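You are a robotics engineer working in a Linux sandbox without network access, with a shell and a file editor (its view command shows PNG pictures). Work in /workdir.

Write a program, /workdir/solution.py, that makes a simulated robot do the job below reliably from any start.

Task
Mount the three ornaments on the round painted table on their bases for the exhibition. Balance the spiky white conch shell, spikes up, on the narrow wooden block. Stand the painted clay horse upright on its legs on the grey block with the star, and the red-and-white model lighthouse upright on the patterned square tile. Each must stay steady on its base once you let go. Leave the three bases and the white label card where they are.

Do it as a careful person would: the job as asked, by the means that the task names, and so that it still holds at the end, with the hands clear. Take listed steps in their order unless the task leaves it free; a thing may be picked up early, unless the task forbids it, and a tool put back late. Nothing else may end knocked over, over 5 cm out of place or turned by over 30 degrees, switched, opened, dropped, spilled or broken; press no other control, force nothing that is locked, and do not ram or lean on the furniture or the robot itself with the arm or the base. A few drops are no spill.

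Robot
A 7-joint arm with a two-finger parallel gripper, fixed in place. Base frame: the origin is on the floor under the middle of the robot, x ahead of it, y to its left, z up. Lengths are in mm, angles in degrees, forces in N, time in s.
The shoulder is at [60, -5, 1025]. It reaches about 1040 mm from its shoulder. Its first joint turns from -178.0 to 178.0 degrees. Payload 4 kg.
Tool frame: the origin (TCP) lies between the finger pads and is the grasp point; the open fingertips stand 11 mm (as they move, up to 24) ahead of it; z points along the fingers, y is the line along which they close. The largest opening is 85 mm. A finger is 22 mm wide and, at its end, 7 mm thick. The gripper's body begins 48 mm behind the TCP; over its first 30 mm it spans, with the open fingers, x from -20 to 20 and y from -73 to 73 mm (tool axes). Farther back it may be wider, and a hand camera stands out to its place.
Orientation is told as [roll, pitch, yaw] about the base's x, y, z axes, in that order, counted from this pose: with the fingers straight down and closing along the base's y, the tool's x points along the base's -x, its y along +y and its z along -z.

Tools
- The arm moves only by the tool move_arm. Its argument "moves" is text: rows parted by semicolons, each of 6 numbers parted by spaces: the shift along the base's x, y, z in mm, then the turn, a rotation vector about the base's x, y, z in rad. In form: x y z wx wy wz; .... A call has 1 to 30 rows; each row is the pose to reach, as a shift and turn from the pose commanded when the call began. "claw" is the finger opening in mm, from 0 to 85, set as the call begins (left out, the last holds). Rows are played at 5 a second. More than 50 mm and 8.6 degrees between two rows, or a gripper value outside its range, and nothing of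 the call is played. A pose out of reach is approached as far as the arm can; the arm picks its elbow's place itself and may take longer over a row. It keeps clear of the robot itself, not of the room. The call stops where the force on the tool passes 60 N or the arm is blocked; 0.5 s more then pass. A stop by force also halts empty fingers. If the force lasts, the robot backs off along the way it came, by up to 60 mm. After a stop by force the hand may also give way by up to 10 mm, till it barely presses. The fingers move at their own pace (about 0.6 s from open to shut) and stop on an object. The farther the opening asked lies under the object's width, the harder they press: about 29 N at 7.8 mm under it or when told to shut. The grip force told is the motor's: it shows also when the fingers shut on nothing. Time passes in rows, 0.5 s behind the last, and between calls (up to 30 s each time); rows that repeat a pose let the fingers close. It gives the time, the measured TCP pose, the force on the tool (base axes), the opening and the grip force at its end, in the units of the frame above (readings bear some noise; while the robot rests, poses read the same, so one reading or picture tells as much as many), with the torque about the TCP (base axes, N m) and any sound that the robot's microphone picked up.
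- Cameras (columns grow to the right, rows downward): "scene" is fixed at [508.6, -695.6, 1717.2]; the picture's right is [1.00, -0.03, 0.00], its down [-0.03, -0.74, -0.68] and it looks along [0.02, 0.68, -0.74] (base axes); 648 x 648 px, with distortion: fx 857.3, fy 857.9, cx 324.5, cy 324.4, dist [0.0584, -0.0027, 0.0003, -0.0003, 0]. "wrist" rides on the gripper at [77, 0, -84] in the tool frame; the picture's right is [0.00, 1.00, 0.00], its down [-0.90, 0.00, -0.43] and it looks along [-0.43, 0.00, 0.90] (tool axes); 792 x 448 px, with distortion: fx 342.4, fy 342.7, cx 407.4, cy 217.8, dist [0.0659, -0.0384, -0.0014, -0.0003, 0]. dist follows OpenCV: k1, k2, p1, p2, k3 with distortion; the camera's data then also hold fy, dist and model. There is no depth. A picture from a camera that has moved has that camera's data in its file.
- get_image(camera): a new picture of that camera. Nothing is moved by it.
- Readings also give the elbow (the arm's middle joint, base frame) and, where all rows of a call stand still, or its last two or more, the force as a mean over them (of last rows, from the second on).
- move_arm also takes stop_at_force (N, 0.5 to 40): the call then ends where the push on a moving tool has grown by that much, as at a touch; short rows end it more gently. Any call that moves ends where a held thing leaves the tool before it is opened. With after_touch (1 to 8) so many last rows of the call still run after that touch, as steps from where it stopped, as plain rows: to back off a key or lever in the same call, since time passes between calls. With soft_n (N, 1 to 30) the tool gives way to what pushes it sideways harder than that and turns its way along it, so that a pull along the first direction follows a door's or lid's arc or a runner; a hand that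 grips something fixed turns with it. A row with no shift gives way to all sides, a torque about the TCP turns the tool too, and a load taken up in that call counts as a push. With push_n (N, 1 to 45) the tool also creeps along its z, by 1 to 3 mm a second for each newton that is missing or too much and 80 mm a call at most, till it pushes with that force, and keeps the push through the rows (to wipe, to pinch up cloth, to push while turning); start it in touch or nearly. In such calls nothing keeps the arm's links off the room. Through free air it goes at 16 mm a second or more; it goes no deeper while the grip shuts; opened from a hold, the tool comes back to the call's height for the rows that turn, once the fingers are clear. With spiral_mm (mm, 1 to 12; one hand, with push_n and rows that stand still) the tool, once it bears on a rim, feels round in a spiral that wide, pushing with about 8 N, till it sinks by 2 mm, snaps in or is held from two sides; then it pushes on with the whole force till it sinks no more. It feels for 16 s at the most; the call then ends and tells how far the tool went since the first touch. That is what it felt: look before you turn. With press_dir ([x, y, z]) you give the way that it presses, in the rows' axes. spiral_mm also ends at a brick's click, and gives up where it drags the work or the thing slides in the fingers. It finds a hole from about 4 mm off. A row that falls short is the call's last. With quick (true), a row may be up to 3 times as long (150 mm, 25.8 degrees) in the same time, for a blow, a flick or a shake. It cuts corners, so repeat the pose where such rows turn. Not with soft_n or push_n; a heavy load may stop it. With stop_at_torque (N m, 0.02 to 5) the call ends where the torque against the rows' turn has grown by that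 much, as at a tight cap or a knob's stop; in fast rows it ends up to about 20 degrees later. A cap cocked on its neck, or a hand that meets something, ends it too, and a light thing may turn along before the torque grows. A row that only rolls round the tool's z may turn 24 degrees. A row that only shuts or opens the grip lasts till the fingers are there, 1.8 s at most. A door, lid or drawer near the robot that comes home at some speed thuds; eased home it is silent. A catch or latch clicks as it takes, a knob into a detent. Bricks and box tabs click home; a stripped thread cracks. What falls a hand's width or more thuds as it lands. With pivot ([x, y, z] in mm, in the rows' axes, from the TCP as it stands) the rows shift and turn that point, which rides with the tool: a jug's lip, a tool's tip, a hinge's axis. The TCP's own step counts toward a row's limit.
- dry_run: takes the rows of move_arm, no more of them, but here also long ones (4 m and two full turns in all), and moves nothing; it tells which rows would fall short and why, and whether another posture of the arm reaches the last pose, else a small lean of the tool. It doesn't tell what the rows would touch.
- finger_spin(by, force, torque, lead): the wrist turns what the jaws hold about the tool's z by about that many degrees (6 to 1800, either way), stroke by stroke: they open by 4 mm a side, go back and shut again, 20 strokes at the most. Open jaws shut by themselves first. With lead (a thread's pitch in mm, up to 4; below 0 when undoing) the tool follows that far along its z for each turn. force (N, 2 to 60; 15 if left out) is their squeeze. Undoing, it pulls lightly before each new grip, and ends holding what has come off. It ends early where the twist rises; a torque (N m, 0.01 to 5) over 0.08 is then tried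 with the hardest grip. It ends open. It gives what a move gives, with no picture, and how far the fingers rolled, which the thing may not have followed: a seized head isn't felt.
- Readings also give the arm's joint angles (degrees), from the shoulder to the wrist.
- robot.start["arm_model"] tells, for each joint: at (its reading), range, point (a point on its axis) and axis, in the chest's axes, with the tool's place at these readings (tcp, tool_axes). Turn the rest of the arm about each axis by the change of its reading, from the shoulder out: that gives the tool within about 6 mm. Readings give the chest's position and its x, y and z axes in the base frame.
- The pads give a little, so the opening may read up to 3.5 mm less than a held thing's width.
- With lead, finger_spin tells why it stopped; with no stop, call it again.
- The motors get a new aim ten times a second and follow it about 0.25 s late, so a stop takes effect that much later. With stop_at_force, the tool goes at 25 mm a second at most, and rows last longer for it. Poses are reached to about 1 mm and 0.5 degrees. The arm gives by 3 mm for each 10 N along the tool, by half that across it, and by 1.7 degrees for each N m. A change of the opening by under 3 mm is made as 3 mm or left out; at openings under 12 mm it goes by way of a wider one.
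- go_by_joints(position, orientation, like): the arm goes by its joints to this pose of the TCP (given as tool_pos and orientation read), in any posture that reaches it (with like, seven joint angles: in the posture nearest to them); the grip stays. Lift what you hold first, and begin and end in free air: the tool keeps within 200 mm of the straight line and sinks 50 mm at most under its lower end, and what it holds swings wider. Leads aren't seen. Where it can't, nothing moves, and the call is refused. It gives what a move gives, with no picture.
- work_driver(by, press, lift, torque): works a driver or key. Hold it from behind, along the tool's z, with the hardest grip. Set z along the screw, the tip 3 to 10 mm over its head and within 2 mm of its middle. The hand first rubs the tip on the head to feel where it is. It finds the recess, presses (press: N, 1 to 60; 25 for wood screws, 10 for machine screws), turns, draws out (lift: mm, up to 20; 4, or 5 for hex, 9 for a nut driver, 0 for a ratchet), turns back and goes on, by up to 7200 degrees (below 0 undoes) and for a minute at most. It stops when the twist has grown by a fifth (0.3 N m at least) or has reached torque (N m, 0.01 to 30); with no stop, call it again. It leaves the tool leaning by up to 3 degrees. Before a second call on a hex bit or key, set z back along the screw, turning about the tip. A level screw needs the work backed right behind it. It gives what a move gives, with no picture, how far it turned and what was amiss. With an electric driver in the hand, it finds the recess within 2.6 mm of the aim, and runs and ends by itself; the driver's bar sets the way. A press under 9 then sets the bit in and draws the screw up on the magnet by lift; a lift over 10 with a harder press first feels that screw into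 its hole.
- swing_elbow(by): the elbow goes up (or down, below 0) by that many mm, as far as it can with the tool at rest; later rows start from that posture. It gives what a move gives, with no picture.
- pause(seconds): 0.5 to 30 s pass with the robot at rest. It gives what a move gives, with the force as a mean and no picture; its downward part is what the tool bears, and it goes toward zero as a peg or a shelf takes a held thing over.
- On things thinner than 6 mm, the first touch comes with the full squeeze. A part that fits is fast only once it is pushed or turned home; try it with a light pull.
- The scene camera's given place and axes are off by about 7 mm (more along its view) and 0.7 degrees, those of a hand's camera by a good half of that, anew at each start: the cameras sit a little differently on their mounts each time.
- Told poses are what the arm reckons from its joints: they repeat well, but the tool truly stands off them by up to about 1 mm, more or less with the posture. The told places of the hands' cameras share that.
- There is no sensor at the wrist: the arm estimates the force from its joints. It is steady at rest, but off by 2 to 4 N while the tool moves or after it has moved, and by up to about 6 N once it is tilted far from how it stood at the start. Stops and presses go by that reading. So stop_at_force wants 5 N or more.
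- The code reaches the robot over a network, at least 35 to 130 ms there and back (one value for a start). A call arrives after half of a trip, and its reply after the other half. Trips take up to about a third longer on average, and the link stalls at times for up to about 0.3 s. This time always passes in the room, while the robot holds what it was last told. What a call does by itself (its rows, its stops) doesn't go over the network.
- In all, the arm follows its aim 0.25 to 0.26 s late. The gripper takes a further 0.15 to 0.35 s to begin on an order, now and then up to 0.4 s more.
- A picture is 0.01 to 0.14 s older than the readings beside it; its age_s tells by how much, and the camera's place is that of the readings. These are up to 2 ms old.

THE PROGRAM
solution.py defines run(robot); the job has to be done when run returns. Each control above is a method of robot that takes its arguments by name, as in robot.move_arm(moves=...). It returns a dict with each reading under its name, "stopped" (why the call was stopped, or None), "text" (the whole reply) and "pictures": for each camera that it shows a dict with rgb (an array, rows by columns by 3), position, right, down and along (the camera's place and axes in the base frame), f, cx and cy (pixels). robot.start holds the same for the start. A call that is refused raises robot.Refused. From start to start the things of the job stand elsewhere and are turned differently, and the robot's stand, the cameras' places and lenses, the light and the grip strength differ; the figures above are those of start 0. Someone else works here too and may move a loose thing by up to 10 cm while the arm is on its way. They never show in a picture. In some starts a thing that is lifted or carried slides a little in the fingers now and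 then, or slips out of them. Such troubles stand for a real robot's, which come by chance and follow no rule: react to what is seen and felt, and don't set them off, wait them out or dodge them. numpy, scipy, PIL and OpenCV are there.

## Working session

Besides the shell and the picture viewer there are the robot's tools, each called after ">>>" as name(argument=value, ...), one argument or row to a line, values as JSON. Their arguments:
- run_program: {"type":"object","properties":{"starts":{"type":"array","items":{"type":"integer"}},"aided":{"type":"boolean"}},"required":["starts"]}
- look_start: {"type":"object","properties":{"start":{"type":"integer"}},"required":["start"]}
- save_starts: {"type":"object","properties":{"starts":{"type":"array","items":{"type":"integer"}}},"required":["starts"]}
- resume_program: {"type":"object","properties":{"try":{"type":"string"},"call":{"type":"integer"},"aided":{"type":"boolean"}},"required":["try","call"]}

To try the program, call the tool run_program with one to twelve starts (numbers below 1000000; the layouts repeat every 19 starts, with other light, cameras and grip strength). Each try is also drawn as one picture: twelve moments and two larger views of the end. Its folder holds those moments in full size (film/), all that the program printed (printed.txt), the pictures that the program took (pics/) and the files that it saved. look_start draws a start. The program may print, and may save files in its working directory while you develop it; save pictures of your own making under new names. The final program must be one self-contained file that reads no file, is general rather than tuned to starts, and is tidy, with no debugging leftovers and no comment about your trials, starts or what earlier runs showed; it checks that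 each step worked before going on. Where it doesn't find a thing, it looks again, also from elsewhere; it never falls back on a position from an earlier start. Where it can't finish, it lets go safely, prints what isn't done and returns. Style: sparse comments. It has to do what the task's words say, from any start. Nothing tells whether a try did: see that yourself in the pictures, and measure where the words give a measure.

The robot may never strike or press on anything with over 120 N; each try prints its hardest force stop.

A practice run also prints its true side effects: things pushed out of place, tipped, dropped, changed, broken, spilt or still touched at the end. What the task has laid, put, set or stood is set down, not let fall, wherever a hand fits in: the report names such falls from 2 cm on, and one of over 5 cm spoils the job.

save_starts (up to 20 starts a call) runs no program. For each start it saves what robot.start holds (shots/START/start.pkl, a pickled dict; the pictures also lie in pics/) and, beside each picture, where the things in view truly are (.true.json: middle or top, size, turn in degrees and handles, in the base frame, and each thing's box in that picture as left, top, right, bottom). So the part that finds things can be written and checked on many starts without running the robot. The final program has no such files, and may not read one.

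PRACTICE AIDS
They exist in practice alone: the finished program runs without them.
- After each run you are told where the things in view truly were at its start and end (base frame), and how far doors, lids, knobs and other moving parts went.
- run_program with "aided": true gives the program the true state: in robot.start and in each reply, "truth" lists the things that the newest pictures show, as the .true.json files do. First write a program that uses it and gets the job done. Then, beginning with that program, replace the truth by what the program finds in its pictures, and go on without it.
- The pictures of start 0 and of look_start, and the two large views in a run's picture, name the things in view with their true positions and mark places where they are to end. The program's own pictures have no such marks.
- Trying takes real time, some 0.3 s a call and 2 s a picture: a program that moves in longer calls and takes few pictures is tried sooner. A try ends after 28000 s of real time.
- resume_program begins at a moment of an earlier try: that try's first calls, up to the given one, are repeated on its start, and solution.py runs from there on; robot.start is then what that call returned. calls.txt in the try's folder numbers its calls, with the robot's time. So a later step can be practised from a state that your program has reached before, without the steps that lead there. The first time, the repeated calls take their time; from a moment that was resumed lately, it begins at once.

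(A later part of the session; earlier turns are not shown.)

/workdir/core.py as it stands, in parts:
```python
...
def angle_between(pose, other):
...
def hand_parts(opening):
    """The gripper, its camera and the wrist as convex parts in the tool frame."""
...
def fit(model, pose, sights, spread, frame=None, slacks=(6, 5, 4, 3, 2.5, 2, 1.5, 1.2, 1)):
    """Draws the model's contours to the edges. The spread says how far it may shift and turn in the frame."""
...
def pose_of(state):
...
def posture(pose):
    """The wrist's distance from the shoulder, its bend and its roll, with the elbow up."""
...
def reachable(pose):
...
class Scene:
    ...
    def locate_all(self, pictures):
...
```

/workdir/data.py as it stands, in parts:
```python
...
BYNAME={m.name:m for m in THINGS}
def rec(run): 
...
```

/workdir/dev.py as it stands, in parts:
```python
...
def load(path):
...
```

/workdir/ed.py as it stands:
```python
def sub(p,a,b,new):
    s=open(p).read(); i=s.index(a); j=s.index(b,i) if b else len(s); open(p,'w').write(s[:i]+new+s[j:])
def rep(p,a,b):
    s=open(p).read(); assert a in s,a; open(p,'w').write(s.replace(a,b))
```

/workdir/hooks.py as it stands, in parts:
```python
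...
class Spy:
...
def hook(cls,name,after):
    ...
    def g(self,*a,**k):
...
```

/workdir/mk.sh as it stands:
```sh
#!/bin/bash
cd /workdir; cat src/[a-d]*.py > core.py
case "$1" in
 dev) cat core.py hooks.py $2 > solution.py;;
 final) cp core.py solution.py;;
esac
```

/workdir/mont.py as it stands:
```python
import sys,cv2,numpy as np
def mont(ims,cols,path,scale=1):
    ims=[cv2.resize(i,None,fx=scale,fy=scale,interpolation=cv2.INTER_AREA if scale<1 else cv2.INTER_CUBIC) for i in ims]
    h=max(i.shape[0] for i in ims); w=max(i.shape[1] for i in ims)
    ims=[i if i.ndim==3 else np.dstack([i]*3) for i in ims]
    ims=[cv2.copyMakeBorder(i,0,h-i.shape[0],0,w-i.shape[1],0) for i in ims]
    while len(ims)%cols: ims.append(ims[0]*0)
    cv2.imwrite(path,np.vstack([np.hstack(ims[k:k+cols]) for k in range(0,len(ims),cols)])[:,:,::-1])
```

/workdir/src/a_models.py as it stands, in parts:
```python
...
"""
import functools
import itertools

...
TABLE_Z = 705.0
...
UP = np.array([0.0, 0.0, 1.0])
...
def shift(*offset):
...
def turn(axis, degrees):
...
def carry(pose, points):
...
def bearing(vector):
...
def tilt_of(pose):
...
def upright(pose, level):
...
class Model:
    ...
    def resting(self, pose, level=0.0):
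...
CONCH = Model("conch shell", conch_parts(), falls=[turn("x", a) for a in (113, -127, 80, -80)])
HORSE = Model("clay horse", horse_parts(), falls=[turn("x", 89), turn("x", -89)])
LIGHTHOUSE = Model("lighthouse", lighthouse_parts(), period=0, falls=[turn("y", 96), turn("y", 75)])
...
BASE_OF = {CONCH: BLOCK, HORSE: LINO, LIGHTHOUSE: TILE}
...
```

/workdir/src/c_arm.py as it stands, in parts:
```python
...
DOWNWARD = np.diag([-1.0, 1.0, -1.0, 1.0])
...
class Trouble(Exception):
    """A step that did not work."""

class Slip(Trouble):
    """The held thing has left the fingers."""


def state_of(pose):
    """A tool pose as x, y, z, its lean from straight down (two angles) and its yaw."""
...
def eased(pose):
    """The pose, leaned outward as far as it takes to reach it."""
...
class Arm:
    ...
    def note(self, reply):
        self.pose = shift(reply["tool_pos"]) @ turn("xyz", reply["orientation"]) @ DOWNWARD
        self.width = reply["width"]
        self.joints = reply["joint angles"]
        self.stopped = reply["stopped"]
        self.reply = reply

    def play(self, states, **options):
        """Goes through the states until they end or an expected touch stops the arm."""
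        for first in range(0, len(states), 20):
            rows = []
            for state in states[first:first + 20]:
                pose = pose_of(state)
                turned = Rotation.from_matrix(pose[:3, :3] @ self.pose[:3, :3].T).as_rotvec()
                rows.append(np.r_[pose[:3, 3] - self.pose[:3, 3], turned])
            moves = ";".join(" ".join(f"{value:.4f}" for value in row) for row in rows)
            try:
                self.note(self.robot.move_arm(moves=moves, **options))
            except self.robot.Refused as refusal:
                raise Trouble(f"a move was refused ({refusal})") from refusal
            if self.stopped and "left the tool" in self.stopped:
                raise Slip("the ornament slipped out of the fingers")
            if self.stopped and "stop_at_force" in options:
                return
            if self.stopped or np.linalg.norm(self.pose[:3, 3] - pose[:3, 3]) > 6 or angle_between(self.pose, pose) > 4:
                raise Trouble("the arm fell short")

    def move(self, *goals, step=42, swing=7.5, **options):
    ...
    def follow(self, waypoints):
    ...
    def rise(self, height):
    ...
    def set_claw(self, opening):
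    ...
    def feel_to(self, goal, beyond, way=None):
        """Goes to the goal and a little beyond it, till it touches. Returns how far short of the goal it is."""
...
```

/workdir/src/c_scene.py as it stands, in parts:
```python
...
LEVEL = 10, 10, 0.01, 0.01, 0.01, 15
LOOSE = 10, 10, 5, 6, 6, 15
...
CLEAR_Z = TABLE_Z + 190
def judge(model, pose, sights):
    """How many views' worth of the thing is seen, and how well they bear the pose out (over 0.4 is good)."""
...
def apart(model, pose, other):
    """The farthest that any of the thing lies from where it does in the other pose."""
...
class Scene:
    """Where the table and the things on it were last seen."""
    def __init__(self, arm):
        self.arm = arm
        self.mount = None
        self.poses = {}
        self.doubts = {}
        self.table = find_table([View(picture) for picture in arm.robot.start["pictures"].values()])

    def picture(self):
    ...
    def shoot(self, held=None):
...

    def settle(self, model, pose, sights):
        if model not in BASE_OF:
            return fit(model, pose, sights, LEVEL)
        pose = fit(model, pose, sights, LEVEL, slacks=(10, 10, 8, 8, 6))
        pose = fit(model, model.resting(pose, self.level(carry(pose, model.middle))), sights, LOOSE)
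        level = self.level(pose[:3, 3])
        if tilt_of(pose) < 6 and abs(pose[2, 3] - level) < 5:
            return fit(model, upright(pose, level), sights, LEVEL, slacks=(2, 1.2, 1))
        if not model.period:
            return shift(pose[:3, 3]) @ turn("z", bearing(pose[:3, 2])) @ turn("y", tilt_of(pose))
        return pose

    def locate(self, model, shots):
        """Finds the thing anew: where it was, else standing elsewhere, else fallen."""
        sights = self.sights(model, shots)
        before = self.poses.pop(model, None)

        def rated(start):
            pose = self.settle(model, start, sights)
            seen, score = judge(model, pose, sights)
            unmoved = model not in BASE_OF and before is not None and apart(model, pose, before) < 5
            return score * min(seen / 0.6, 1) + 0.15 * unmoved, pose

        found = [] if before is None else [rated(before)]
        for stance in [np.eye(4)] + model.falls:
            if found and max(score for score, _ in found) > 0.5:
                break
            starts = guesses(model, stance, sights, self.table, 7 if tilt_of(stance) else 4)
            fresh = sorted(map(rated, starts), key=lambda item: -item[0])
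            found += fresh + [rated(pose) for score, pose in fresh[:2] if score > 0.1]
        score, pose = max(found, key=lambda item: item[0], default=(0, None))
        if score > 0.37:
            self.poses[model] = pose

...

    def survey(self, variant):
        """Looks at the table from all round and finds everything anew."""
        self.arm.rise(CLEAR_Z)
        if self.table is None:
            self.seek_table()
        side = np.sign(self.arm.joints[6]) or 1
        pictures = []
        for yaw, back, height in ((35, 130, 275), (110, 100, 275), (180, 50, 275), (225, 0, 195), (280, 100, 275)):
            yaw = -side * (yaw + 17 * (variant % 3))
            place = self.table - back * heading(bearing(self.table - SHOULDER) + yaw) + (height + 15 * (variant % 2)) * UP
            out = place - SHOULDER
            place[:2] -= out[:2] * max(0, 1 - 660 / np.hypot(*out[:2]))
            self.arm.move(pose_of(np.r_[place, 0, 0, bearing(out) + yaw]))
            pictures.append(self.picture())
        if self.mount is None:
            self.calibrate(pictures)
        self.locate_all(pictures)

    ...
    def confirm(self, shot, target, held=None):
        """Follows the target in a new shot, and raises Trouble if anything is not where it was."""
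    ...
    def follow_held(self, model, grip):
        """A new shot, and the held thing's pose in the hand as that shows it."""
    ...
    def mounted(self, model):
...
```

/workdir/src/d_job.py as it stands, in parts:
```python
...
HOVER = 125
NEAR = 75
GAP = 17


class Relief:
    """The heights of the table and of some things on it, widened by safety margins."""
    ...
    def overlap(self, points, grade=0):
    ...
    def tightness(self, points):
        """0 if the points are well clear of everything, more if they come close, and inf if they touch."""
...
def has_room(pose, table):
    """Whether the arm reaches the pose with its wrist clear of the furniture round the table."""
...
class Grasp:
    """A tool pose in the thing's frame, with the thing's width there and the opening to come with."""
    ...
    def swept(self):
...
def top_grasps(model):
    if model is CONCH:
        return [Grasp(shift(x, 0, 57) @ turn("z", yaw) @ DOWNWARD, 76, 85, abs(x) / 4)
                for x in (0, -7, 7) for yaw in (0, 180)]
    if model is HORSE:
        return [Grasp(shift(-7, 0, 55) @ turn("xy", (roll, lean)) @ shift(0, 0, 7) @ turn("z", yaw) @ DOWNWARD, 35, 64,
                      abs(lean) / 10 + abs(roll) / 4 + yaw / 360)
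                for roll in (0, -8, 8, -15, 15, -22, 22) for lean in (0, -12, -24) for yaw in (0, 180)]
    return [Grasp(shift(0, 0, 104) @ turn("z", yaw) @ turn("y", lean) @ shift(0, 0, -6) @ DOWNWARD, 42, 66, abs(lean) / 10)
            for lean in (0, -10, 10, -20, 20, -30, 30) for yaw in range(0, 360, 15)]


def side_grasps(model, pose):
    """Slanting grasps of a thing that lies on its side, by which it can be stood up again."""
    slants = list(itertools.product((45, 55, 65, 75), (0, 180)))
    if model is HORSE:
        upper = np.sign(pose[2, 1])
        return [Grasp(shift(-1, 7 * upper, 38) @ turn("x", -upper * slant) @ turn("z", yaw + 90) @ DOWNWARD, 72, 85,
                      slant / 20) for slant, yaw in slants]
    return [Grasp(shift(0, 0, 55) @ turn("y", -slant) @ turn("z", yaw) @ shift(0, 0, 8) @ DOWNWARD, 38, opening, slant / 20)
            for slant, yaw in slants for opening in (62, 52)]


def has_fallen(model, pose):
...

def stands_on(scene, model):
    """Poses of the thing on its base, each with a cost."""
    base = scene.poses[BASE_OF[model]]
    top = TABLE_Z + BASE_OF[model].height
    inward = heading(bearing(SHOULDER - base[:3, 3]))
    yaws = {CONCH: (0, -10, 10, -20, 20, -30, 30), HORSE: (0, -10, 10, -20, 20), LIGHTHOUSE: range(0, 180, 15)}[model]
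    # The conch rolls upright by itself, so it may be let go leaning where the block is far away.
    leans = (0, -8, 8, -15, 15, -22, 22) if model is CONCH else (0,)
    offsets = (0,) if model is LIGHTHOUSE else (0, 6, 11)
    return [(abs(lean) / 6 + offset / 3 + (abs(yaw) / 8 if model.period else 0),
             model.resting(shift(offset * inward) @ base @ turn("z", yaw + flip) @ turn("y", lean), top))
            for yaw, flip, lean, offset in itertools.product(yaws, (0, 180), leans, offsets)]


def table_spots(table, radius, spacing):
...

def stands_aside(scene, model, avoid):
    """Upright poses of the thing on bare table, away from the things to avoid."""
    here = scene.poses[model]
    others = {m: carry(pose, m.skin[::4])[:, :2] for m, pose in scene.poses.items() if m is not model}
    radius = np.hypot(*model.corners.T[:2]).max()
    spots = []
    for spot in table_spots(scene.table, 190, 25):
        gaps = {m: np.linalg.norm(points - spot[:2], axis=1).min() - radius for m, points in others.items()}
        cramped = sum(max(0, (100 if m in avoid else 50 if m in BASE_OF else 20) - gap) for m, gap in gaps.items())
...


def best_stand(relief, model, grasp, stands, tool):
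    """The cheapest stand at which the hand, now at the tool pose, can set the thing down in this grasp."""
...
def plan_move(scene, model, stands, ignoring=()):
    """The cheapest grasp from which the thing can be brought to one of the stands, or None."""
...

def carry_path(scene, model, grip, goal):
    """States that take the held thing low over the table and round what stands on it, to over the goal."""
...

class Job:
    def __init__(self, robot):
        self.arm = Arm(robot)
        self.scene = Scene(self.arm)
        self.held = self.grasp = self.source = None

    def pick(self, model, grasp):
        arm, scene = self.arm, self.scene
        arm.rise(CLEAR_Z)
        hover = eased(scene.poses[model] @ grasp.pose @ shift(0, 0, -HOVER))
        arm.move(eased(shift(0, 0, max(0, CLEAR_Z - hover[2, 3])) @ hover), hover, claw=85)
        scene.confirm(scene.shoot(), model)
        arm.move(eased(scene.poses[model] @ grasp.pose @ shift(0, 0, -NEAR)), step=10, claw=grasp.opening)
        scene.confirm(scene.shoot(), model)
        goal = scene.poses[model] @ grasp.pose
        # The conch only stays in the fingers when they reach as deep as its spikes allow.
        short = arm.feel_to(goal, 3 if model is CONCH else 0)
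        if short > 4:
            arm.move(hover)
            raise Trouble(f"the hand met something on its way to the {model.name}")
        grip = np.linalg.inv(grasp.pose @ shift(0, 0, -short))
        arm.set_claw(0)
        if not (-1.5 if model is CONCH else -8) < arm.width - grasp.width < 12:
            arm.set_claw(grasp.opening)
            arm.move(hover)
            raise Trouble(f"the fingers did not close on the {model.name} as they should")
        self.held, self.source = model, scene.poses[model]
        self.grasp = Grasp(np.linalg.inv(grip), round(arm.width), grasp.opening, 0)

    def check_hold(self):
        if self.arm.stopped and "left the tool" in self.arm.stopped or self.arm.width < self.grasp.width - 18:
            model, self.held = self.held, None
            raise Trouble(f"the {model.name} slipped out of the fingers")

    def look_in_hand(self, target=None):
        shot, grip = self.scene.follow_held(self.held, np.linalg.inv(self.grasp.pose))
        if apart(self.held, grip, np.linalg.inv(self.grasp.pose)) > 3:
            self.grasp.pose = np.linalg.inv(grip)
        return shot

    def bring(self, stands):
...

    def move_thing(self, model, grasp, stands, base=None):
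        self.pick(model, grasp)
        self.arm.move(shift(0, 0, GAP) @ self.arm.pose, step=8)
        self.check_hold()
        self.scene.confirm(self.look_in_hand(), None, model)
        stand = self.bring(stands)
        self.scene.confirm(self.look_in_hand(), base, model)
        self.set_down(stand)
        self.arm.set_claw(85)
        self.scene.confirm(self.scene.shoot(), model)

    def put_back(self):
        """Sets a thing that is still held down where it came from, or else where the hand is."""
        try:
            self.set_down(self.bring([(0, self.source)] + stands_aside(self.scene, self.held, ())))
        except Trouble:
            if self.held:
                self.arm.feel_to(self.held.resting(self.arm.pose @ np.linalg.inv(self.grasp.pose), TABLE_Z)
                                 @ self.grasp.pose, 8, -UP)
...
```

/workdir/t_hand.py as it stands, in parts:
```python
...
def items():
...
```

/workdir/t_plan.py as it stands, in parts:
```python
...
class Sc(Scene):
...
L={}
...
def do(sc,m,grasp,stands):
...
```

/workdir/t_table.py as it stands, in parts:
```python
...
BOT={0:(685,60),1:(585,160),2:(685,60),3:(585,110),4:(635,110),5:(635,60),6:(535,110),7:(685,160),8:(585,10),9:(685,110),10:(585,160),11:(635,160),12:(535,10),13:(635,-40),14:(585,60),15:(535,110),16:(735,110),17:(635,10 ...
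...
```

```bash
cd /workdir; python3 - <<'E'
from ed import *
p='src/c_arm.py'
rep(p,'''class Slip(Trouble):
    """The held thing has left the fingers."""


''','')
rep(p,'''        self.stopped = reply["stopped"]
        self.reply = reply
''','''        self.stopped = reply["stopped"]
        self.slipped = "left the tool" in (self.stopped or "")
''')
rep(p,'''            if self.stopped and "left the tool" in self.stopped:
                raise Slip("the ornament slipped out of the fingers")
''','''            if self.slipped:
                raise Trouble("the ornament slipped out of the fingers")
''')
rep('src/a_models.py','import functools\n','import contextlib\nimport functools\n')
p='src/c_scene.py'
sub(p,'    def settle(','    def locate(','''    def settle(self, model, pose, sights):
        """The best pose near the given one; a slightly tilted fit has to beat a level one."""
        if model not in BASE_OF:
            return fit(model, pose, sights, LEVEL)
        pose = fit(model, pose, sights, LEVEL, slacks=(10, 10, 8, 8, 6))
        pose = fit(model, model.resting(pose, self.level(carry(pose, model.middle))), sights, LOOSE)
        if not model.period:
            pose = shift(pose[:3, 3]) @ turn("z", bearing(pose[:3, 2])) @ turn("y", tilt_of(pose))
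        if tilt_of(pose) > 25:
            return pose
        level = fit(model, upright(pose, self.level(pose[:3, 3])), sights, LEVEL)
        if apart(model, pose, level) < 6 or judge(model, level, sights)[1] > judge(model, pose, sights)[1] - 0.05:
            return level
        return pose

''')
rep(p,'''        self.doubts = {}
''','''        self.doubts = {}
        self.surveys = 0
''')
rep(p,'def survey(self, variant):','def survey(self):')
rep(p,'''        self.arm.rise(CLEAR_Z)
        if self.table is None:''','''        variant, self.surveys = self.surveys, self.surveys + 1
        self.arm.rise(CLEAR_Z)
        if self.table is None:''')
p='src/d_job.py'
rep(p,'''        return [Grasp(shift(x, 0, 57) @ turn("z", yaw) @ DOWNWARD, 76, 85, abs(x) / 4)
                for x in (0, -7, 7) for yaw in (0, 180)]''','''        return [Grasp(shift(x, 0, 42) @ turn("y", lean) @ shift(0, 0, 15) @ turn("z", yaw) @ DOWNWARD, 76, 85,
                      abs(x) / 4 + abs(lean) * 2)
                for x in (0, -7, 7) for lean in (0, -8, 8, -16, 16, -24, 24) for yaw in (0, 180)]''')
sub(p,'class Job:',None,'''class Job:
    def __init__(self, robot):
        self.arm = Arm(robot)
        self.scene = Scene(self.arm)
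        self.held = self.grasp = self.source = None

    def pick(self, model, grasp):
        arm, scene = self.arm, self.scene
        arm.rise(CLEAR_Z)
        hover = eased(scene.poses[model] @ grasp.pose @ shift(0, 0, -HOVER))
        arm.move(eased(shift(0, 0, max(0, CLEAR_Z - hover[2, 3])) @ hover), hover, claw=85)
        scene.confirm(scene.shoot(), model)
        arm.move(eased(scene.poses[model] @ grasp.pose @ shift(0, 0, -NEAR)), step=10, claw=grasp.opening)
        scene.confirm(scene.shoot(), model)
        goal = scene.poses[model] @ grasp.pose
        # The conch only stays in the fingers when they reach as deep as its spikes allow.
        short = arm.feel_to(goal, 3 if model is CONCH else 0)
        if short > 4:
            arm.move(hover)
            raise Trouble(f"the hand met something on its way to the {model.name}")
        arm.set_claw(0)
        if not (-1.5 if model is CONCH else -8) < arm.width - grasp.width < 12:
            arm.set_claw(grasp.opening)
            arm.move(hover)
            raise Trouble(f"the fingers did not close on the {model.name} as they should")
        self.held, self.source = model, scene.poses[model]
        self.grasp = Grasp(grasp.pose @ shift(0, 0, -short), round(arm.width), grasp.opening, 0)

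    def check_hold(self):
        if self.arm.slipped or self.arm.width < self.grasp.width - 18:
            model, self.held = self.held, None
            self.arm.set_claw(self.grasp.opening)
            raise Trouble(f"the {model.name} slipped out of the fingers")

    def look_in_hand(self, base=None):
        """Checks the hold, and that the things in view are still where they were."""
        self.check_hold()
        shot, grip = self.scene.follow_held(self.held, np.linalg.inv(self.grasp.pose))
        if apart(self.held, grip, np.linalg.inv(self.grasp.pose)) > 3:
            self.grasp.pose = np.linalg.inv(grip)
        self.scene.confirm(shot, base, self.held)

    def lift(self):
        self.arm.move(shift(0, 0, GAP) @ self.arm.pose, step=8)

    def choose_stand(self, stands):
        _, stand = best_stand(Relief(self.scene, (self.held,)), self.held, self.grasp, stands, self.arm.pose)
        if stand is None:
            raise Trouble(f"there is no room to set the {self.held.name} down")
        return stand

    def bring(self, stand):
        self.arm.follow(carry_path(self.scene, self.held, np.linalg.inv(self.grasp.pose), stand @ self.grasp.pose))

    def touch_down(self, stand, beyond):
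        """Lowers the held thing till it bears, and returns how high over the stand that is."""
        short = self.arm.feel_to(stand @ self.grasp.pose, beyond, -UP)
        self.check_hold()
        return short

    def let_go(self):
        arm, model = self.arm, self.held
        self.held, self.scene.poses[model] = None, arm.pose @ np.linalg.inv(self.grasp.pose)
        arm.set_claw(self.grasp.opening)
        arm.move(arm.pose @ shift(0, 0, -30), step=10)
        arm.move(eased(arm.pose @ shift(0, 0, 30 - HOVER)), step=25)

    def move_thing(self, model, grasp, stands_for, base=None):
        self.pick(model, grasp)
        self.lift()
        self.look_in_hand()
        stand = self.choose_stand(stands_for())
        for _ in range(3):
            self.bring(stand)
            self.look_in_hand(base)
            stand = self.choose_stand([(cost + apart(model, pose, stand) / 5, pose) for cost, pose in stands_for()])
            if np.linalg.norm((stand @ self.grasp.pose - self.arm.pose)[:2, 3]) > 20:
                continue
            if abs(self.touch_down(stand, 12)) < 9:
                break
            self.lift()
        else:
            raise Trouble(f"the {model.name} did not touch down where it should")
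        self.let_go()
        self.scene.poses[model] = upright(stand, self.scene.level(stand[:3, 3]))
        self.arm.set_claw(85)
        self.scene.confirm(self.scene.shoot(), model)

    def put_back(self):
        stand = self.choose_stand([(0, self.source)] + stands_aside(self.scene, self.held, ()))
        self.bring(stand)
        self.touch_down(stand, 20)
        self.let_go()

    def put_down_here(self):
        self.touch_down(self.held.resting(self.arm.pose @ np.linalg.inv(self.grasp.pose), TABLE_Z), 20)
        self.let_go()

    def free_hand(self):
        """Ends a broken-off move with empty fingers."""
        for way in (self.put_back, self.put_down_here, self.let_go):
            with contextlib.suppress(Trouble):
                if self.held:
                    self.check_hold()
                    way()

    def advance(self, model):
        """Mounts the thing, or first stands it up or moves aside another ornament that is in the way."""
        scene, base = self.scene, BASE_OF[model]
        for thing in (model, base):
            if thing not in scene.poses:
                raise Trouble(f"the {thing.name} was not seen")
        if has_fallen(model, scene.poses[model]):
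            stands, base = stands_aside(scene, model, ()), None
        else:
            stands = stands_on(scene, model)
        grasp = plan_move(scene, model, stands)
        if grasp:
            return self.move_thing(model, grasp, (lambda: stands_on(scene, model)) if base else (lambda: stands), base)
        loose = [m for m in BASE_OF if m is not model and m in scene.poses and not scene.mounted(m)]
        in_the_way = [m for m in loose if plan_move(scene, model, stands, (m,))]
        for other in in_the_way or (loose if plan_move(scene, model, stands, loose) else ()):
            aside = stands_aside(scene, other, (model, BASE_OF[model]))
            grasp = plan_move(scene, other, aside)
            if grasp:
                return self.move_thing(other, grasp, lambda: aside)
        raise Trouble(f"there is no way to bring the {model.name} to its base")

    def work(self):
        """Goes on till a fresh look shows everything mounted, or what is left has failed too often."""
        scene, setbacks = self.scene, dict.fromkeys(BASE_OF, 0)
        stale = True
        for _ in range(45):
            model = None
            try:
                if stale:
                    scene.survey()
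                model = next((m for m in BASE_OF if not scene.mounted(m) and setbacks[m] < 10), None)
                if model is None and stale:
                    return
                stale = model is None
                if model:
                    self.advance(model)
            except Trouble as trouble:
                print(f"Looking again: {trouble}.")
                stale = True
                if model:
                    setbacks[model] += 1
                self.free_hand()


def run(robot):
    job = Job(robot)
    job.work()
    with contextlib.suppress(Trouble):
        job.arm.rise(CLEAR_Z)
    missing = [model.name for model in BASE_OF if not job.scene.mounted(model)]
    print("Not mounted: " + ", ".join(missing) + "." if missing else "All three ornaments stand on their bases.")
''')
E
./mk.sh; grep -n "get_image" runs/012_start10/calls.txt | tail -12 | cut -c1-100; tail -3 runs/012_start10/calls.txt | cut -c1-200
export OMP_NUM_THREADS=1 OPENBLAS_NUM_THREADS=1; cat > t_fall.py <<'E'
from t_plan import *
import multiprocessing as mp
def one(k):
    rng=np.random.default_rng(k); out=[]
    for m in (HORSE,LIGHTHOUSE):
        sc=Sc(L[k],np.r_[BOT[k],TABLE_Z]); home=sc.poses[m]
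        for o in BASE_OF:
            if o is m: break
            sc.poses[o]=shift(0,0,BASE_OF[o].height)@sc.poses[BASE_OF[o]]
        n=0
        while n<4:
            u=rng.random(); c=home[:3,3]*u+(1-u)*sc.poses[BASE_OF[m]][:3,3]+np.r_[rng.normal(size=2)*40,0]
            p=shift(c)@turn('z',rng.uniform(0,360))@m.falls[rng.integers(2) if m is HORSE else 0]
            if Relief(sc,(m,)).overlap(carry(p,m.skin),2)>3 or np.linalg.norm(c-sc.table)>200: continue
            n+=1; s2=Sc({**sc.poses,m:p},sc.table); t=time.time(); st=stands_aside(s2,m,()); g=plan_move(s2,m,st)
            if g:
                r=do(s2,m,g,st); out.append(r[:1]+' '+' '.join(r.split()[1:2]+r.split()[-2:])+f' {time.time()-t:.0f}s')
            else:
                rel=Relief(s2,(m,)); G=side_grasps(m,p); a=[has_room(p@g.pose,sc.table) for g in G]; b=[rel.tightness(carry(p@g.pose,g.swept()))<9 for g in G]
                out.append(f'{m.name[0]} FAIL reach{sum(a)} free{sum(b)} both{sum(np.array(a)&b)}')
    return f'{k} '+' | '.join(out)
if __name__=='__main__':
    with mp.Pool(2) as p: print('\n'.join(p.map(one,range(19))))
E
timeout 550 python3 t_fall.py
```

```text
31:31 66.5 s get_image
33:33 69.3 s get_image
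45:45 103.2 s get_image
47:47 106.4 s get_image
49:49 109.5 s get_image
51:51 111.9 s get_image
53:53 114.6 s get_image
55:55 123.5 s get_image
57:57 126.6 s get_image
59:59 129.8 s get_image
61:61 132.1 s get_image
63:63 134.9 s get_image
61 132.1 s get_image
62 134.8 s move_arm
63 134.9 s get_image
0 c g2.2 n31 h50 2s | c g2.2 n32 h68 2s | c g3.2 n21 h43 1s | c g2.8 n27 h44 2s | l g3.2 n19 h53 2s | l g3.8 n40 h124 1s | l FAIL reach4 free8 both0 | l g3.8 n61 h66 1s
1 c g2.2 n17 h35 1s | c g2.8 n19 h43 1s | c g2.2 n17 h35 1s | c FAIL reach2 free0 both0 | l g2.8 n35 h52 2s | l g2.8 n35 h52 2s | l FAIL reach0 free0 both0 | l FAIL reach16 free0 both0
2 c g2.2 n53 h100 1s | c g3.2 n21 h44 1s | c g3.8 n29 h54 1s | c FAIL reach8 free2 both2 | l g2.8 n33 h52 1s | l g2.8 n35 h52 2s | l g2.8 n35 h52 2s | l g2.8 n39 h52 1s
3 c g3.8 n28 h45 1s | c g3.8 n44 h167 1s | c g3.8 n57 h44 1s | c FAIL reach6 free0 both0 | l FAIL reach16 free4 both4 | l g3.8 n52 h49 1s | l g2.8 n33 h52 2s | l g2.8 n23 h53 1s
4 c g3.2 n19 h43 1s | c FAIL reach8 free0 both0 | c g3.2 n19 h42 1s | c FAIL reach2 free0 both0 | l g2.8 n33 h52 2s | l FAIL reach2 free0 both0 | l g3.2 n21 h52 1s | l g2.8 n35 h52 2s
5 c FAIL reach0 free0 both0 | c FAIL reach7 free1 both1 | c FAIL reach5 free0 both0 | c g3.8 n57 h139 2s | l g2.8 n33 h52 2s | l FAIL reach12 free0 both0 | l FAIL reach16 free0 both0 | l g3.8 n55 h49 1s
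6 c FAIL reach2 free0 both0 | c FAIL reach0 free8 both0 | c g2.8 n19 h43 1s | c FAIL reach0 free8 both0 | l FAIL reach0 free14 both0 | l FAIL reach0 free14 both0 | l FAIL reach8 free2 both0 | l FAIL reach14 free0 both0
7 c FAIL reach2 free7 both2 | c FAIL reach8 free0 both0 | c g3.2 n25 h44 1s | c FAIL reach8 free1 both1 | l g2.8 n35 h52 2s | l g2.8 n33 h52 2s | l g2.8 n35 h52 2s | l g3.8 n25 h50 1s
8 c g2.8 n17 h35 1s | c g2.8 n17 h35 1s | c g2.8 n47 h44 2s | c g2.2 n51 h77 2s | l g3.2 n27 h51 1s | l FAIL reach0 free14 both0 | l FAIL reach8 free4 both0 | l g2.8 n29 h52 1s
9 c g2.2 n19 h43 1s | c FAIL reach3 free0 both0 | c g2.2 n58 h50 1s | c g3.2 n21 h44 1s | l g2.8 n33 h52 2s | l g2.8 n39 h52 1s | l g2.8 n33 h56 1s | l FAIL reach0 free14 both0
10 c FAIL reach8 free0 both0 | c g3.8 n63 h46 2s | c FAIL reach8 free2 both2 | c FAIL reach7 free0 both0 | l g2.8 n33 h52 2s | l FAIL reach16 free4 both4 | l g3.8 n43 h49 1s | l FAIL reach8 free0 both0
11 c g2.2 n25 h51 1s | c FAIL reach0 free8 both0 | c g2.2 n22 h48 1s | c g2.2 n23 h38 1s | l FAIL reach16 free2 both2 | l FAIL reach16 free4 both4 | l g2.8 n39 h82 1s | l g2.8 n53 h100 2s
12 c g3.8 n41 h52 1s | c g2.2 n20 h46 1s | c g2.2 n21 h44 1s | c g2.2 n23 h44 1s | l FAIL reach16 free4 both4 | l FAIL reach10 free0 both0 | l g2.8 n23 h53 1s | l FAIL reach0 free14 both0
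13 c g3.2 n43 h45 1s | c g3.2 n17 h35 1s | c g3.8 n32 h38 1s | c g2.2 n25 h45 1s | l g3.2 n51 h51 1s | l FAIL reach4 free6 both2 | l g2.8 n35 h52 1s | l g2.8 n33 h52 1s
14 c FAIL reach7 free0 both0 | c FAIL reach0 free0 both0 | c FAIL reach2 free2 both0 | c FAIL reach6 free0 both0 | l FAIL reach12 free4 both4 | l g2.8 n51 h53 2s | l g2.8 n33 h52 2s | l g2.8 n33 h52 1s
15 c g2.8 n25 h109 1s | c FAIL reach4 free1 both0 | c FAIL reach0 free8 both0 | c FAIL reach5 free2 both1 | l FAIL reach14 free0 both0 | l g3.2 n51 h53 1s | l FAIL reach0 free14 both0 | l g3.2 n25 h51 1s
16 c g3.8 n63 h46 1s | c FAIL reach2 free0 both0 | c g3.2 n19 h38 1s | c g2.2 n43 h45 1s | l g2.8 n33 h52 2s | l g3.8 n19 h51 1s | l FAIL reach0 free0 both0 | l g3.8 n27 h50 2s
17 c FAIL reach4 free0 both0 | c FAIL reach8 free0 both0 | c FAIL reach8 free0 both0 | c g3.8 n43 h44 2s | l FAIL reach2 free0 both0 | l FAIL reach0 free0 both0 | l g3.8 n43 h49 1s | l g3.8 n19 h51 1s
18 c g2.8 n27 h56 1s | c FAIL reach8 free0 both0 | c FAIL reach5 free0 both0 | c FAIL reach8 free0 both0 | l g2.8 n33 h52 2s | l g2.8 n33 h52 2s | l g2.2 n33 h54 2s | l g3.8 n33 h49 1s
```

```bash
cd /workdir; ./mk.sh dev
```

```text
(no output)
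```

>>> resume_program(
  try="runs/012_start10",
  call=63,
  aided=true,
)

```text
start 10: the program ran to its end; ended at 598 s after 310 calls; force stops 0; side effects: conch tipped; beacon tipped; horse tipped; picture: runs/013_start10/film.png
truly, at the start (base frame, mm): clay horse middle [513.0, 290.0, 760.0], turned -48.0 degrees; lino block middle [640.0, 205.0, 713.0], turned 127.0 degrees; small model lighthouse middle [514.0, 194.0, 772.0], turned 7.0 degrees; painted tile middle [640.0, 320.0, 709.0], turned 180.0 degrees; conch shell middle [484.0, 71.0, 757.0], turned 175.0 degrees; wooden plaque middle [651.0, 86.0, 717.0], turned -95.0 degrees; decorated bottle middle [430.0, 670.0, 1087.0], turned -140.0 degrees
truly, at the end (base frame, mm): clay horse middle [460.0, 243.0, 724.0], turned -48.0 degrees; lino block middle [640.0, 206.0, 713.0], turned 126.0 degrees; small model lighthouse middle [481.0, 86.0, 726.0], turned -39.0 degrees; painted tile middle [640.0, 320.0, 709.0], turned 180.0 degrees; conch shell middle [662.0, 159.0, 755.0], turned -173.0 degrees; wooden plaque middle [651.0, 80.0, 717.0], turned -95.0 degrees; exhibit label middle [740.0, 220.0, 724.0], turned -110.0 degrees
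truly, parts that move: near radiator valve turns from 0 (shut) to 180 (open) degrees: 0 at the start, 0 to 0 on the way, 0 at the end
Looking again: there is no way to bring the conch shell to its base.
Looking again: there is no way to bring the conch shell to its base.
Looking again: there is no way to bring the conch shell to its base.
Looking again: there is no way to bring the conch shell to its base.
Looking again: there is no way to bring the conch shell to its base.
Looking again: there is no way to bring the conch shell to its base.
Looking again: there is no way to bring the conch shell to its base.
Looking again: there is no way to bring the conch shell to its base.
Looking again: there is no way to bring the conch shell to its base.
Looking again: there is no way to bring the conch shell to its base.
Looking again: there is no way to bring the clay horse to its base.
Looking again: there is no way to bring the clay horse to its base.
Looking again: there is no way to bring the clay horse to its base.
Looking again: there is no way to bring the clay horse to its base.
Looking again: there is no way to bring the clay horse to its base.
Looking again: there is no way to bring the clay horse to its base.
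Looking again: there is no way to bring the clay horse to its base.
Looking again: there is no way to bring the clay horse to its base.
Looking again: there is no way to bring the clay horse to its base.
Looking again: there is no way to bring the clay horse to its base.
Looking again: there is no way to bring the lighthouse to its base.
Looking again: there is no way to bring the lighthouse to its base.
Looking again: there is no way to bring the lighthouse to its base.
Looking again: there is no way to bring the lighthouse to its base.
Looking again: there is no way to bring the lighthouse to its base.
Looking again: there is no way to bring the lighthouse to its base.
Looking again: there is no way to bring the lighthouse to its base.
Looking again: there is no way to bring the lighthouse to its base.
Looking again: there is no way to bring the lighthouse to its base.
Looking again: there is no way to bring the lighthouse to its base.
Not mounted: conch shell, clay horse, lighthouse.
```

```bash
cd /workdir; export OMP_NUM_THREADS=1 OPENBLAS_NUM_THREADS=1; cat > mkmess.py <<'E'
from data import *
D={}
for s in (0,3,8,10,12,17):
    R=rec(f'012_start{s}'); sc=Sc(R[-1]); sc.locate_all([(r['pic'],[carry(r['tool'],p) for p in hand_parts(r['width'])[:6]]) for r in R[-5:]])
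    D[s]=({m.name:p for m,p in sc.poses.items()},sc.table)
pickle.dump(D,open('mess.pkl','wb'))
E
python3 mkmess.py; cat > t_mess.py <<'E'
from t_plan import *
from data import BYNAME
D=pickle.load(open('mess.pkl','rb'))
def mess(s): return Sc({BYNAME[k]:p for k,p in D[s][0].items()},D[s][1])
if __name__=='__main__':
  for s in D:
    sc=mess(s)
    for m in (HORSE,LIGHTHOUSE):
        p=sc.poses[m]; rel=Relief(sc,(m,)); G=side_grasps(m,p); g=plan_move(sc,m,stands_aside(sc,m,()))
        print(s,m.name[:5],(p[:2,3]-sc.table[:2]).round(),round(bearing(p[:3,2])),g and g.cost,' '.join(f"{'R' if reachable(p@g.pose) else '-'}{'H' if has_room(p@g.pose,sc.table) else '-'}{rel.overlap(carry(p@g.pose,g.swept()),2):.0f}" for g in G[::1 if m is HORSE else 2]))
E
python3 t_mess.py
```

```text
0 clay  [-61. 125.] -79 2.25 RH-10 RH-9 RH-10 RH-10 RH-11 RH-11 RH-12 RH-12
0 light [-158.  -48.] -60 3.75 R-62 R-34 R-45 R-15 RH28 RH9 RH-5 RH-3
3 clay  [-88. 137.] -24 2.25 RH0 RH-7 RH-7 RH-7 RH-8 RH-8 RH-7 RH-7
3 light [-83.   1.] -97 3.75 ---4 R-5 R--4 R--4 RH-4 RH-4 RH-4 RH-4
8 clay  [-100.  137.] -109 3.25 ---7 RH30 ---6 RH6 RH-7 RH-7 ---8 ---8
8 light [-154.  -47.] -48 2.75 ---5 R-4 ---4 RH-4 ---4 RH-4 ---5 RH-5
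10 clay  [-95. 128.] -138 None ---7 ---7 ---7 ---7 ---7 ---7 ---8 ---8
10 light [-55. -30.] -140 None ---4 --4 ---4 ---4 ---4 ---4 ---4 ---4
12 clay  [-49. 183.] -7 2.25 ---8 RH-4 ---7 RH-7 ---8 RH-8 ---9 RH-9
12 light [-134.  -14.] -79 3.75 ---4 R-5 ---4 R--4 ---3 RH-3 RH-4 RH-4
17 clay  [-175.   99.] -107 None RH47 --48 RH44 --44 RH48 RH48 --49 --49
17 light [-79.  45.] -161 None ---8 ---8 ---8 ---8 RH-2 ---2 RH-3 ---3
```

```bash
cd /workdir; export OMP_NUM_THREADS=1 OPENBLAS_NUM_THREADS=1; python3 - <<'E'
from ed import *
p='src/d_job.py'
sub(p,'def side_grasps','def stands_on','''def side_grasps(model, pose, slants=(45, 55, 65, 75, 90, 105)):
    """Grasps of a thing that lies on its side, slanted from its own upright so that it can be stood up."""
    ways = list(itertools.product(slants, (0, 180), (0, 7)))
    if model is HORSE:
        upper = np.sign(pose[2, 1])
        return [Grasp(shift(-1, (7 + 1.5 * shallow) * upper, 38) @ turn("xz", (0, 0)) @ turn("x", -upper * slant)
                      @ turn("z", yaw + 90) @ DOWNWARD, 72, 85, slant / 20 + shallow / 2) for slant, yaw, shallow in ways]
    return [Grasp(shift(0, 0, z) @ turn("y", -slant) @ turn("z", yaw) @ shift(0, 0, 8 + shallow) @ DOWNWARD, 38, 56,
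                  slant / 20 + shallow / 2 + abs(z - 55) / 5) for slant, yaw, shallow in ways for z in (55, 75)]


def has_fallen(model, pose):
    return model is not CONCH and tilt_of(pose) > 35


'''.replace(' @ turn("xz", (0, 0))',''))
sub(p,'def stands_aside','def best_stand','''def stands_aside(scene, model, avoid=(), stance=np.eye(4)):
    """Poses of the thing in this stance on bare table, away from the things to avoid."""
    here = scene.poses[model]
    others = {m: carry(pose, m.skin[::4])[:, :2] for m, pose in scene.poses.items() if m is not model}
    radius = np.hypot(*carry(stance, model.corners).T[:2]).max()
    spots = []
    for spot in table_spots(scene.table, 190, 25):
        gaps = {m: np.linalg.norm(points - spot[:2], axis=1).min() - radius for m, points in others.items()}
        cramped = sum(max(0, (100 if m in avoid else 50 if m in BASE_OF else 20) - gap) for m, gap in gaps.items())
        if min(gaps.values(), default=np.inf) > -10 and reachable(pose_of(np.r_[spot + 150 * UP, 0, 0, 180])):
            spots.append((cramped / 10 + np.linalg.norm(spot - here[:3, 3]) / 60, spot))
    stands = [(cost, shift(spot) @ turn("z", bearing(here[:3, 0]) + yaw) @ stance)
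              for cost, spot in sorted(spots, key=lambda item: item[0])[:40] for yaw in range(0, 360, 20)]
    return [(cost + angle_between(pose, here) / 90, pose) for cost, pose in stands]


def handy_rests(scene, model):
    """Poses of a fallen thing on bare table, on the same side, from which it is easy to stand up."""
    stance = model.falls[int(scene.poses[model][2, 1] < -0.5)]
    relief = Relief(scene, (model,))
    grasps = [(g.pose, g.swept()) for g in side_grasps(model, stance, (55,)) if g.cost < 3]
    return [(cost, rest) for cost, rest in stands_aside(scene, model, (), stance)
            if any(has_room(rest @ pose, scene.table) and relief.tightness(carry(rest @ pose, swept)) < 2
                   for pose, swept in grasps)]


''')
rep(p,"stands_aside(self.scene, self.held, ())","stands_aside(self.scene, self.held)")
rep(p,"        self.scene.poses[model] = upright(stand, self.scene.level(stand[:3, 3]))\n","        self.scene.poses[model] = stand if has_fallen(model, stand) else upright(stand, self.scene.level(stand[:3, 3]))\n")
sub(p,'    def move_thing','        self.let_go()\n        self.scene.poses[model] = stand','''    def move_thing(self, model, grasp, stands, base=None):
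        self.pick(model, grasp)
        self.lift()
        self.look_in_hand()
        stand = self.choose_stand(stands)
        for _ in range(3):
            self.bring(stand)
            self.look_in_hand(base)
            stands = stands_on(self.scene, model) if base else stands
            stand = self.choose_stand([(cost + apart(model, pose, stand) / 5, pose) for cost, pose in stands])
            if np.linalg.norm((stand @ self.grasp.pose - self.arm.pose)[:2, 3]) > 20:
                continue
            if abs(self.touch_down(stand, 12)) < 9:
                break
            self.lift()
        else:
            raise Trouble(f"the {model.name} did not touch down where it should")
''')
sub(p,'    def advance','    def work','''    def advance(self, model):
        scene = self.scene
        for thing in (model, BASE_OF[model]):
            if thing not in scene.poses:
                raise Trouble(f"the {thing.name} was not seen")
        move = next_move(scene, model)
        if move is None:
            raise Trouble(f"there is no way to bring the {model.name} to its base")
        self.move_thing(*move)

''')
rep(p,'def carry_path(','''def destinations(scene, model, avoid):
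    """Sets of stands for the thing, the best set first, each with the base that it is on."""
    if has_fallen(model, scene.poses[model]):
        yield stands_aside(scene, model, avoid), None
        yield handy_rests(scene, model), None
    elif avoid:
        yield stands_aside(scene, model, avoid), None
    else:
        yield stands_on(scene, model), BASE_OF[model]


def next_move(scene, model, avoid=()):
    """A move that mounts the thing, stands it up or clears its way: thing, grasp, stands and base. Or None."""
    tried = []
    for stands, base in destinations(scene, model, avoid):
        grasp = plan_move(scene, model, stands)
        if grasp:
            return model, grasp, stands, base
        tried.append(stands)
    others = [m for m in BASE_OF if m is not model and m in scene.poses and not avoid]
    others.sort(key=scene.mounted)
    for blockers in [[m] for m in others] + [others] * (len(others) > 1):
        if any(plan_move(scene, model, stands, blockers) for stands in tried):
            for blocker in blockers:
                move = next_move(scene, blocker, (model, BASE_OF[model]))
                if move:
                    return move
    return None


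def carry_path(''')
E
./mk.sh; cat > t_fall.py <<'E'
from t_plan import *
from t_mess import mess,D
import multiprocessing as mp
def solve(sc,models=BASE_OF):
    out=[]
    for m in models:
        for _ in range(5):
            if sc.mounted(m): break
            t=time.time(); mv=next_move(sc,m)
            if mv is None: out.append('FAIL '+m.name[:5]); break
            o,g,st,base=mv; tool=sc.poses[o]@g.pose; c,s=best_stand(Relief(sc,(o,)),o,g,st,tool)
            sc.arm.pose=shift(0,0,GAP)@tool; sc.arm.joints=[0]*6+[posture(tool)[2]]; sc.arm.width=g.width
            path=carry_path(sc,o,np.linalg.inv(g.pose),s@g.pose); bad=sum(not has_room(pose_of(p),sc.table) for p in path[2:-2])
            sc.poses[o]=s if has_fallen(o,s) else upright(s,sc.level(s[:3,3]))
            if not base or bad or o is not m: out.append(f"{o.name[:2]}:{'mount' if base else 'lie' if has_fallen(o,s) else 'stand'}{'!'*(bad>0)} {time.time()-t:.0f}s")
        else: out.append('LOOP')
    return ','.join(out)
def one(k):
    if k>=100: return f'mess{k-100} '+solve(mess(k-100))
    rng=np.random.default_rng(k); out=[]
    for m in (HORSE,LIGHTHOUSE):
        sc=Sc(L[k],np.r_[BOT[k],TABLE_Z]); home=sc.poses[m]
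        for o in BASE_OF:
            if o is m: break
            sc.poses[o]=shift(0,0,BASE_OF[o].height)@sc.poses[BASE_OF[o]]
        n=0
        while n<2:
            u=rng.random(); c=home[:3,3]*u+(1-u)*sc.poses[BASE_OF[m]][:3,3]+np.r_[rng.normal(size=2)*40,0]
            p=shift(c)@turn('z',rng.uniform(0,360))@m.falls[rng.integers(2) if m is HORSE else 0]
            if Relief(sc,(m,)).overlap(carry(p,m.skin),2)>3 or np.linalg.norm(c-sc.table)>200: continue
            n+=1; out.append(solve(Sc({**sc.poses,m:p},sc.table)))
    return f'{k} '+' | '.join(out)
if __name__=='__main__':
    with mp.Pool(2) as p: print('\n'.join(p.map(one,[100+s for s in D]+list(range(19)),1)))
E
timeout 570 python3 t_fall.py
```

```text
mess0 cl:stand 2s,li:stand 2s
mess3 FAIL conch,cl:stand 1s,li:stand 2s,li:stand 1s,li:stand 1s,li:stand 1s,LOOP
mess8 FAIL conch,cl:stand 1s,li:stand! 2s
mess10 FAIL conch,cl:lie 2s,cl:stand 1s,li:lie 2s,li:stand 1s,li:stand 1s,LOOP
mess12 FAIL conch,cl:stand 1s,li:stand! 1s
mess17 FAIL conch,li:stand 3s,cl:stand 2s
0 cl:stand 2s | cl:stand 2s | li:stand 2s | li:lie 2s,li:stand! 2s
1 cl:stand 1s | cl:stand 1s | li:lie 2s,li:stand 2s | li:stand! 1s
2 cl:stand! 2s | cl:stand 3s | li:stand 1s | li:stand 1s
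3 cl:stand! 3s | cl:stand! 2s | li:stand 2s | li:stand 2s
4 cl:stand 2s | li:stand 2s,cl:stand 2s | li:stand 3s | li:stand 2s
5 li:stand 2s,cl:lie 1s,cl:stand! 2s | cl:lie 2s,cl:stand 4s | cl:stand 2s,li:stand 1s | li:stand! 3s
6 li:stand 2s,cl:stand! 2s | cl:lie 2s,cl:stand! 3s | li:stand! 2s | li:stand 2s
7 cl:lie 3s,cl:stand 2s | cl:lie 2s,cl:stand 1s | li:stand! 2s | li:stand 3s
8 cl:stand 2s | cl:stand 2s | li:stand 3s | li:lie 1s,li:stand 1s
9 cl:stand! 2s | cl:stand! 2s | li:stand 2s | li:stand! 3s
10 cl:lie 2s,cl:stand 4s | cl:stand 3s | li:stand! 1s | li:lie 2s,li:stand 1s
11 cl:stand 2s | cl:lie 1s,cl:stand 2s | li:stand 2s | li:lie 3s,li:stand! 2s
12 cl:stand! 2s | cl:stand! 2s | cl:stand 1s,li:stand 1s | cl:stand 1s,li:lie 1s,li:stand! 2s
13 cl:stand 3s | cl:stand 2s | li:stand 2s | li:stand 2s
14 cl:lie 2s,cl:stand! 3s | cl:lie 1s,cl:stand! 1s | cl:stand 2s,li:stand! 2s | li:stand 2s
15 cl:stand 1s | cl:stand! 1s | cl:stand 1s,li:stand 1s | cl:stand 1s,li:lie 1s,li:stand 1s
16 cl:stand! 2s | li:stand 2s,cl:stand! 2s | li:stand 2s | li:lie 1s,li:stand 1s
17 li:stand 2s,cl:stand 1s | cl:lie 2s,cl:stand 2s | cl:stand 2s,li:stand! 1s | li:stand 1s
18 cl:stand 3s | li:stand 3s,cl:stand 2s | li:stand 2s | li:stand 2s
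```

```bash
cd /workdir; python3 - <<'E'
from ed import *
p='src/d_job.py'
sub(p,'    others = [m for m in BASE_OF if m is not model and m in scene.poses and not avoid]','def carry_path','''    others = sorted((m for m in BASE_OF if m is not model and m in scene.poses and not avoid), key=scene.mounted)
    for blockers in [[m] for m in others] + [others] * (len(others) > 1):
        if any(plan_move(scene, model, stands, blockers) for stands in tried):
            moves = [next_move(scene, blocker, (model, BASE_OF[model])) for blocker in blockers]
            if all(moves):
                return moves[0]
    return None


''')
rep(p,"        self.held = self.grasp = self.source = None\n","        self.held = self.grasp = self.source = None\n        self.effort = dict.fromkeys(BASE_OF, 0)\n")
sub(p,'    def advance','def run(','''    def advance(self, model):
        """Works on the thing till it has been set on its base or stood up."""
        scene = self.scene
        while self.effort[model] < PATIENCE:
            unseen = [thing.name for thing in (model, BASE_OF[model]) if thing not in scene.poses]
            move = None if unseen else next_move(scene, model)
            self.effort[model] += 1 if move else 3
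            if move is None:
                raise Trouble(f"the {unseen[0]} was not seen" if unseen else f"the {model.name} is out of the hand's reach")
            self.move_thing(*move)
            if move[0] is model and not has_fallen(model, scene.poses[model]):
                return

    def work(self):
        """Goes on till a fresh look shows everything mounted, or what is left has failed too often."""
        stale = True
        for _ in range(4 * PATIENCE):
            try:
                if stale:
                    self.scene.survey()
                left = [m for m in BASE_OF if not self.scene.mounted(m) and self.effort[m] < PATIENCE]
                if stale and not left:
                    return
                stale = not left
                if left:
                    self.advance(left[0])
            except Trouble as trouble:
                print(f"Looking again: {trouble}.")
                stale = True
                self.free_hand()


''')
rep(p,"GAP = 17\n","GAP = 17\nPATIENCE = 12\n")
E
cat > x_skipconch.py <<'E'
hook(Job,'__init__',lambda j,r,*a:j.effort.update({CONCH:99}))
E
./mk.sh dev x_skipconch.py; for s in 0 3 8 10 12 17; do tail -1 runs/012_start$s/calls.txt; done
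```

```text
58 115.6 s get_image
64 142.2 s get_image
63 133.2 s get_image
63 134.9 s get_image
63 134.2 s get_image
64 133.1 s get_image
```

>>> resume_program(
  try="runs/012_start10",
  call=63,
  aided=true,
)

```text
start 10: the program ran to its end; ended at 737 s after 313 calls; force stops 0; side effects: conch tipped; horse tipped; picture: runs/014_start10/film.png
truly, at the start (base frame, mm): clay horse middle [513.0, 290.0, 760.0], turned -48.0 degrees; lino block middle [640.0, 205.0, 713.0], turned 127.0 degrees; small model lighthouse middle [514.0, 194.0, 772.0], turned 7.0 degrees; painted tile middle [640.0, 320.0, 709.0], turned 180.0 degrees; conch shell middle [484.0, 71.0, 757.0], turned 175.0 degrees; wooden plaque middle [651.0, 86.0, 717.0], turned -95.0 degrees; decorated bottle middle [430.0, 670.0, 1087.0], turned -140.0 degrees
truly, at the end (base frame, mm): clay horse middle [463.0, 239.0, 724.0], turned -48.0 degrees; lino block middle [639.0, 206.0, 713.0], turned 126.0 degrees; small model lighthouse middle [639.0, 320.0, 780.0], turned -75.0 degrees; painted tile middle [640.0, 320.0, 709.0], turned 180.0 degrees; conch shell middle [662.0, 159.0, 755.0], turned -173.0 degrees; wooden plaque middle [651.0, 80.0, 717.0], turned -95.0 degrees; exhibit label middle [740.0, 220.0, 724.0], turned -110.0 degrees; near radiator valve middle [875.0, 364.0, 1036.0], turned to 0.0 degrees (shut 0.0, open 180.0)
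truly, parts that move: near radiator valve turns from 0 (shut) to 180 (open) degrees: 0 at the start, 0 to 0 on the way, 0 at the end
Looking again: the hand met something on its way to the clay horse.
Looking again: the hand met something on its way to the clay horse.
Looking again: the hand met something on its way to the clay horse.
Looking again: the hand met something on its way to the clay horse.
Looking again: the hand met something on its way to the clay horse.
Looking again: the hand met something on its way to the clay horse.
Looking again: the hand met something on its way to the clay horse.
Looking again: the hand met something on its way to the clay horse.
Looking again: the hand met something on its way to the clay horse.
Looking again: the hand met something on its way to the clay horse.
Looking again: the hand met something on its way to the clay horse.
Looking again: the hand met something on its way to the clay horse.
Looking again: the lighthouse is not where it was.
Not mounted: conch shell, clay horse.
```

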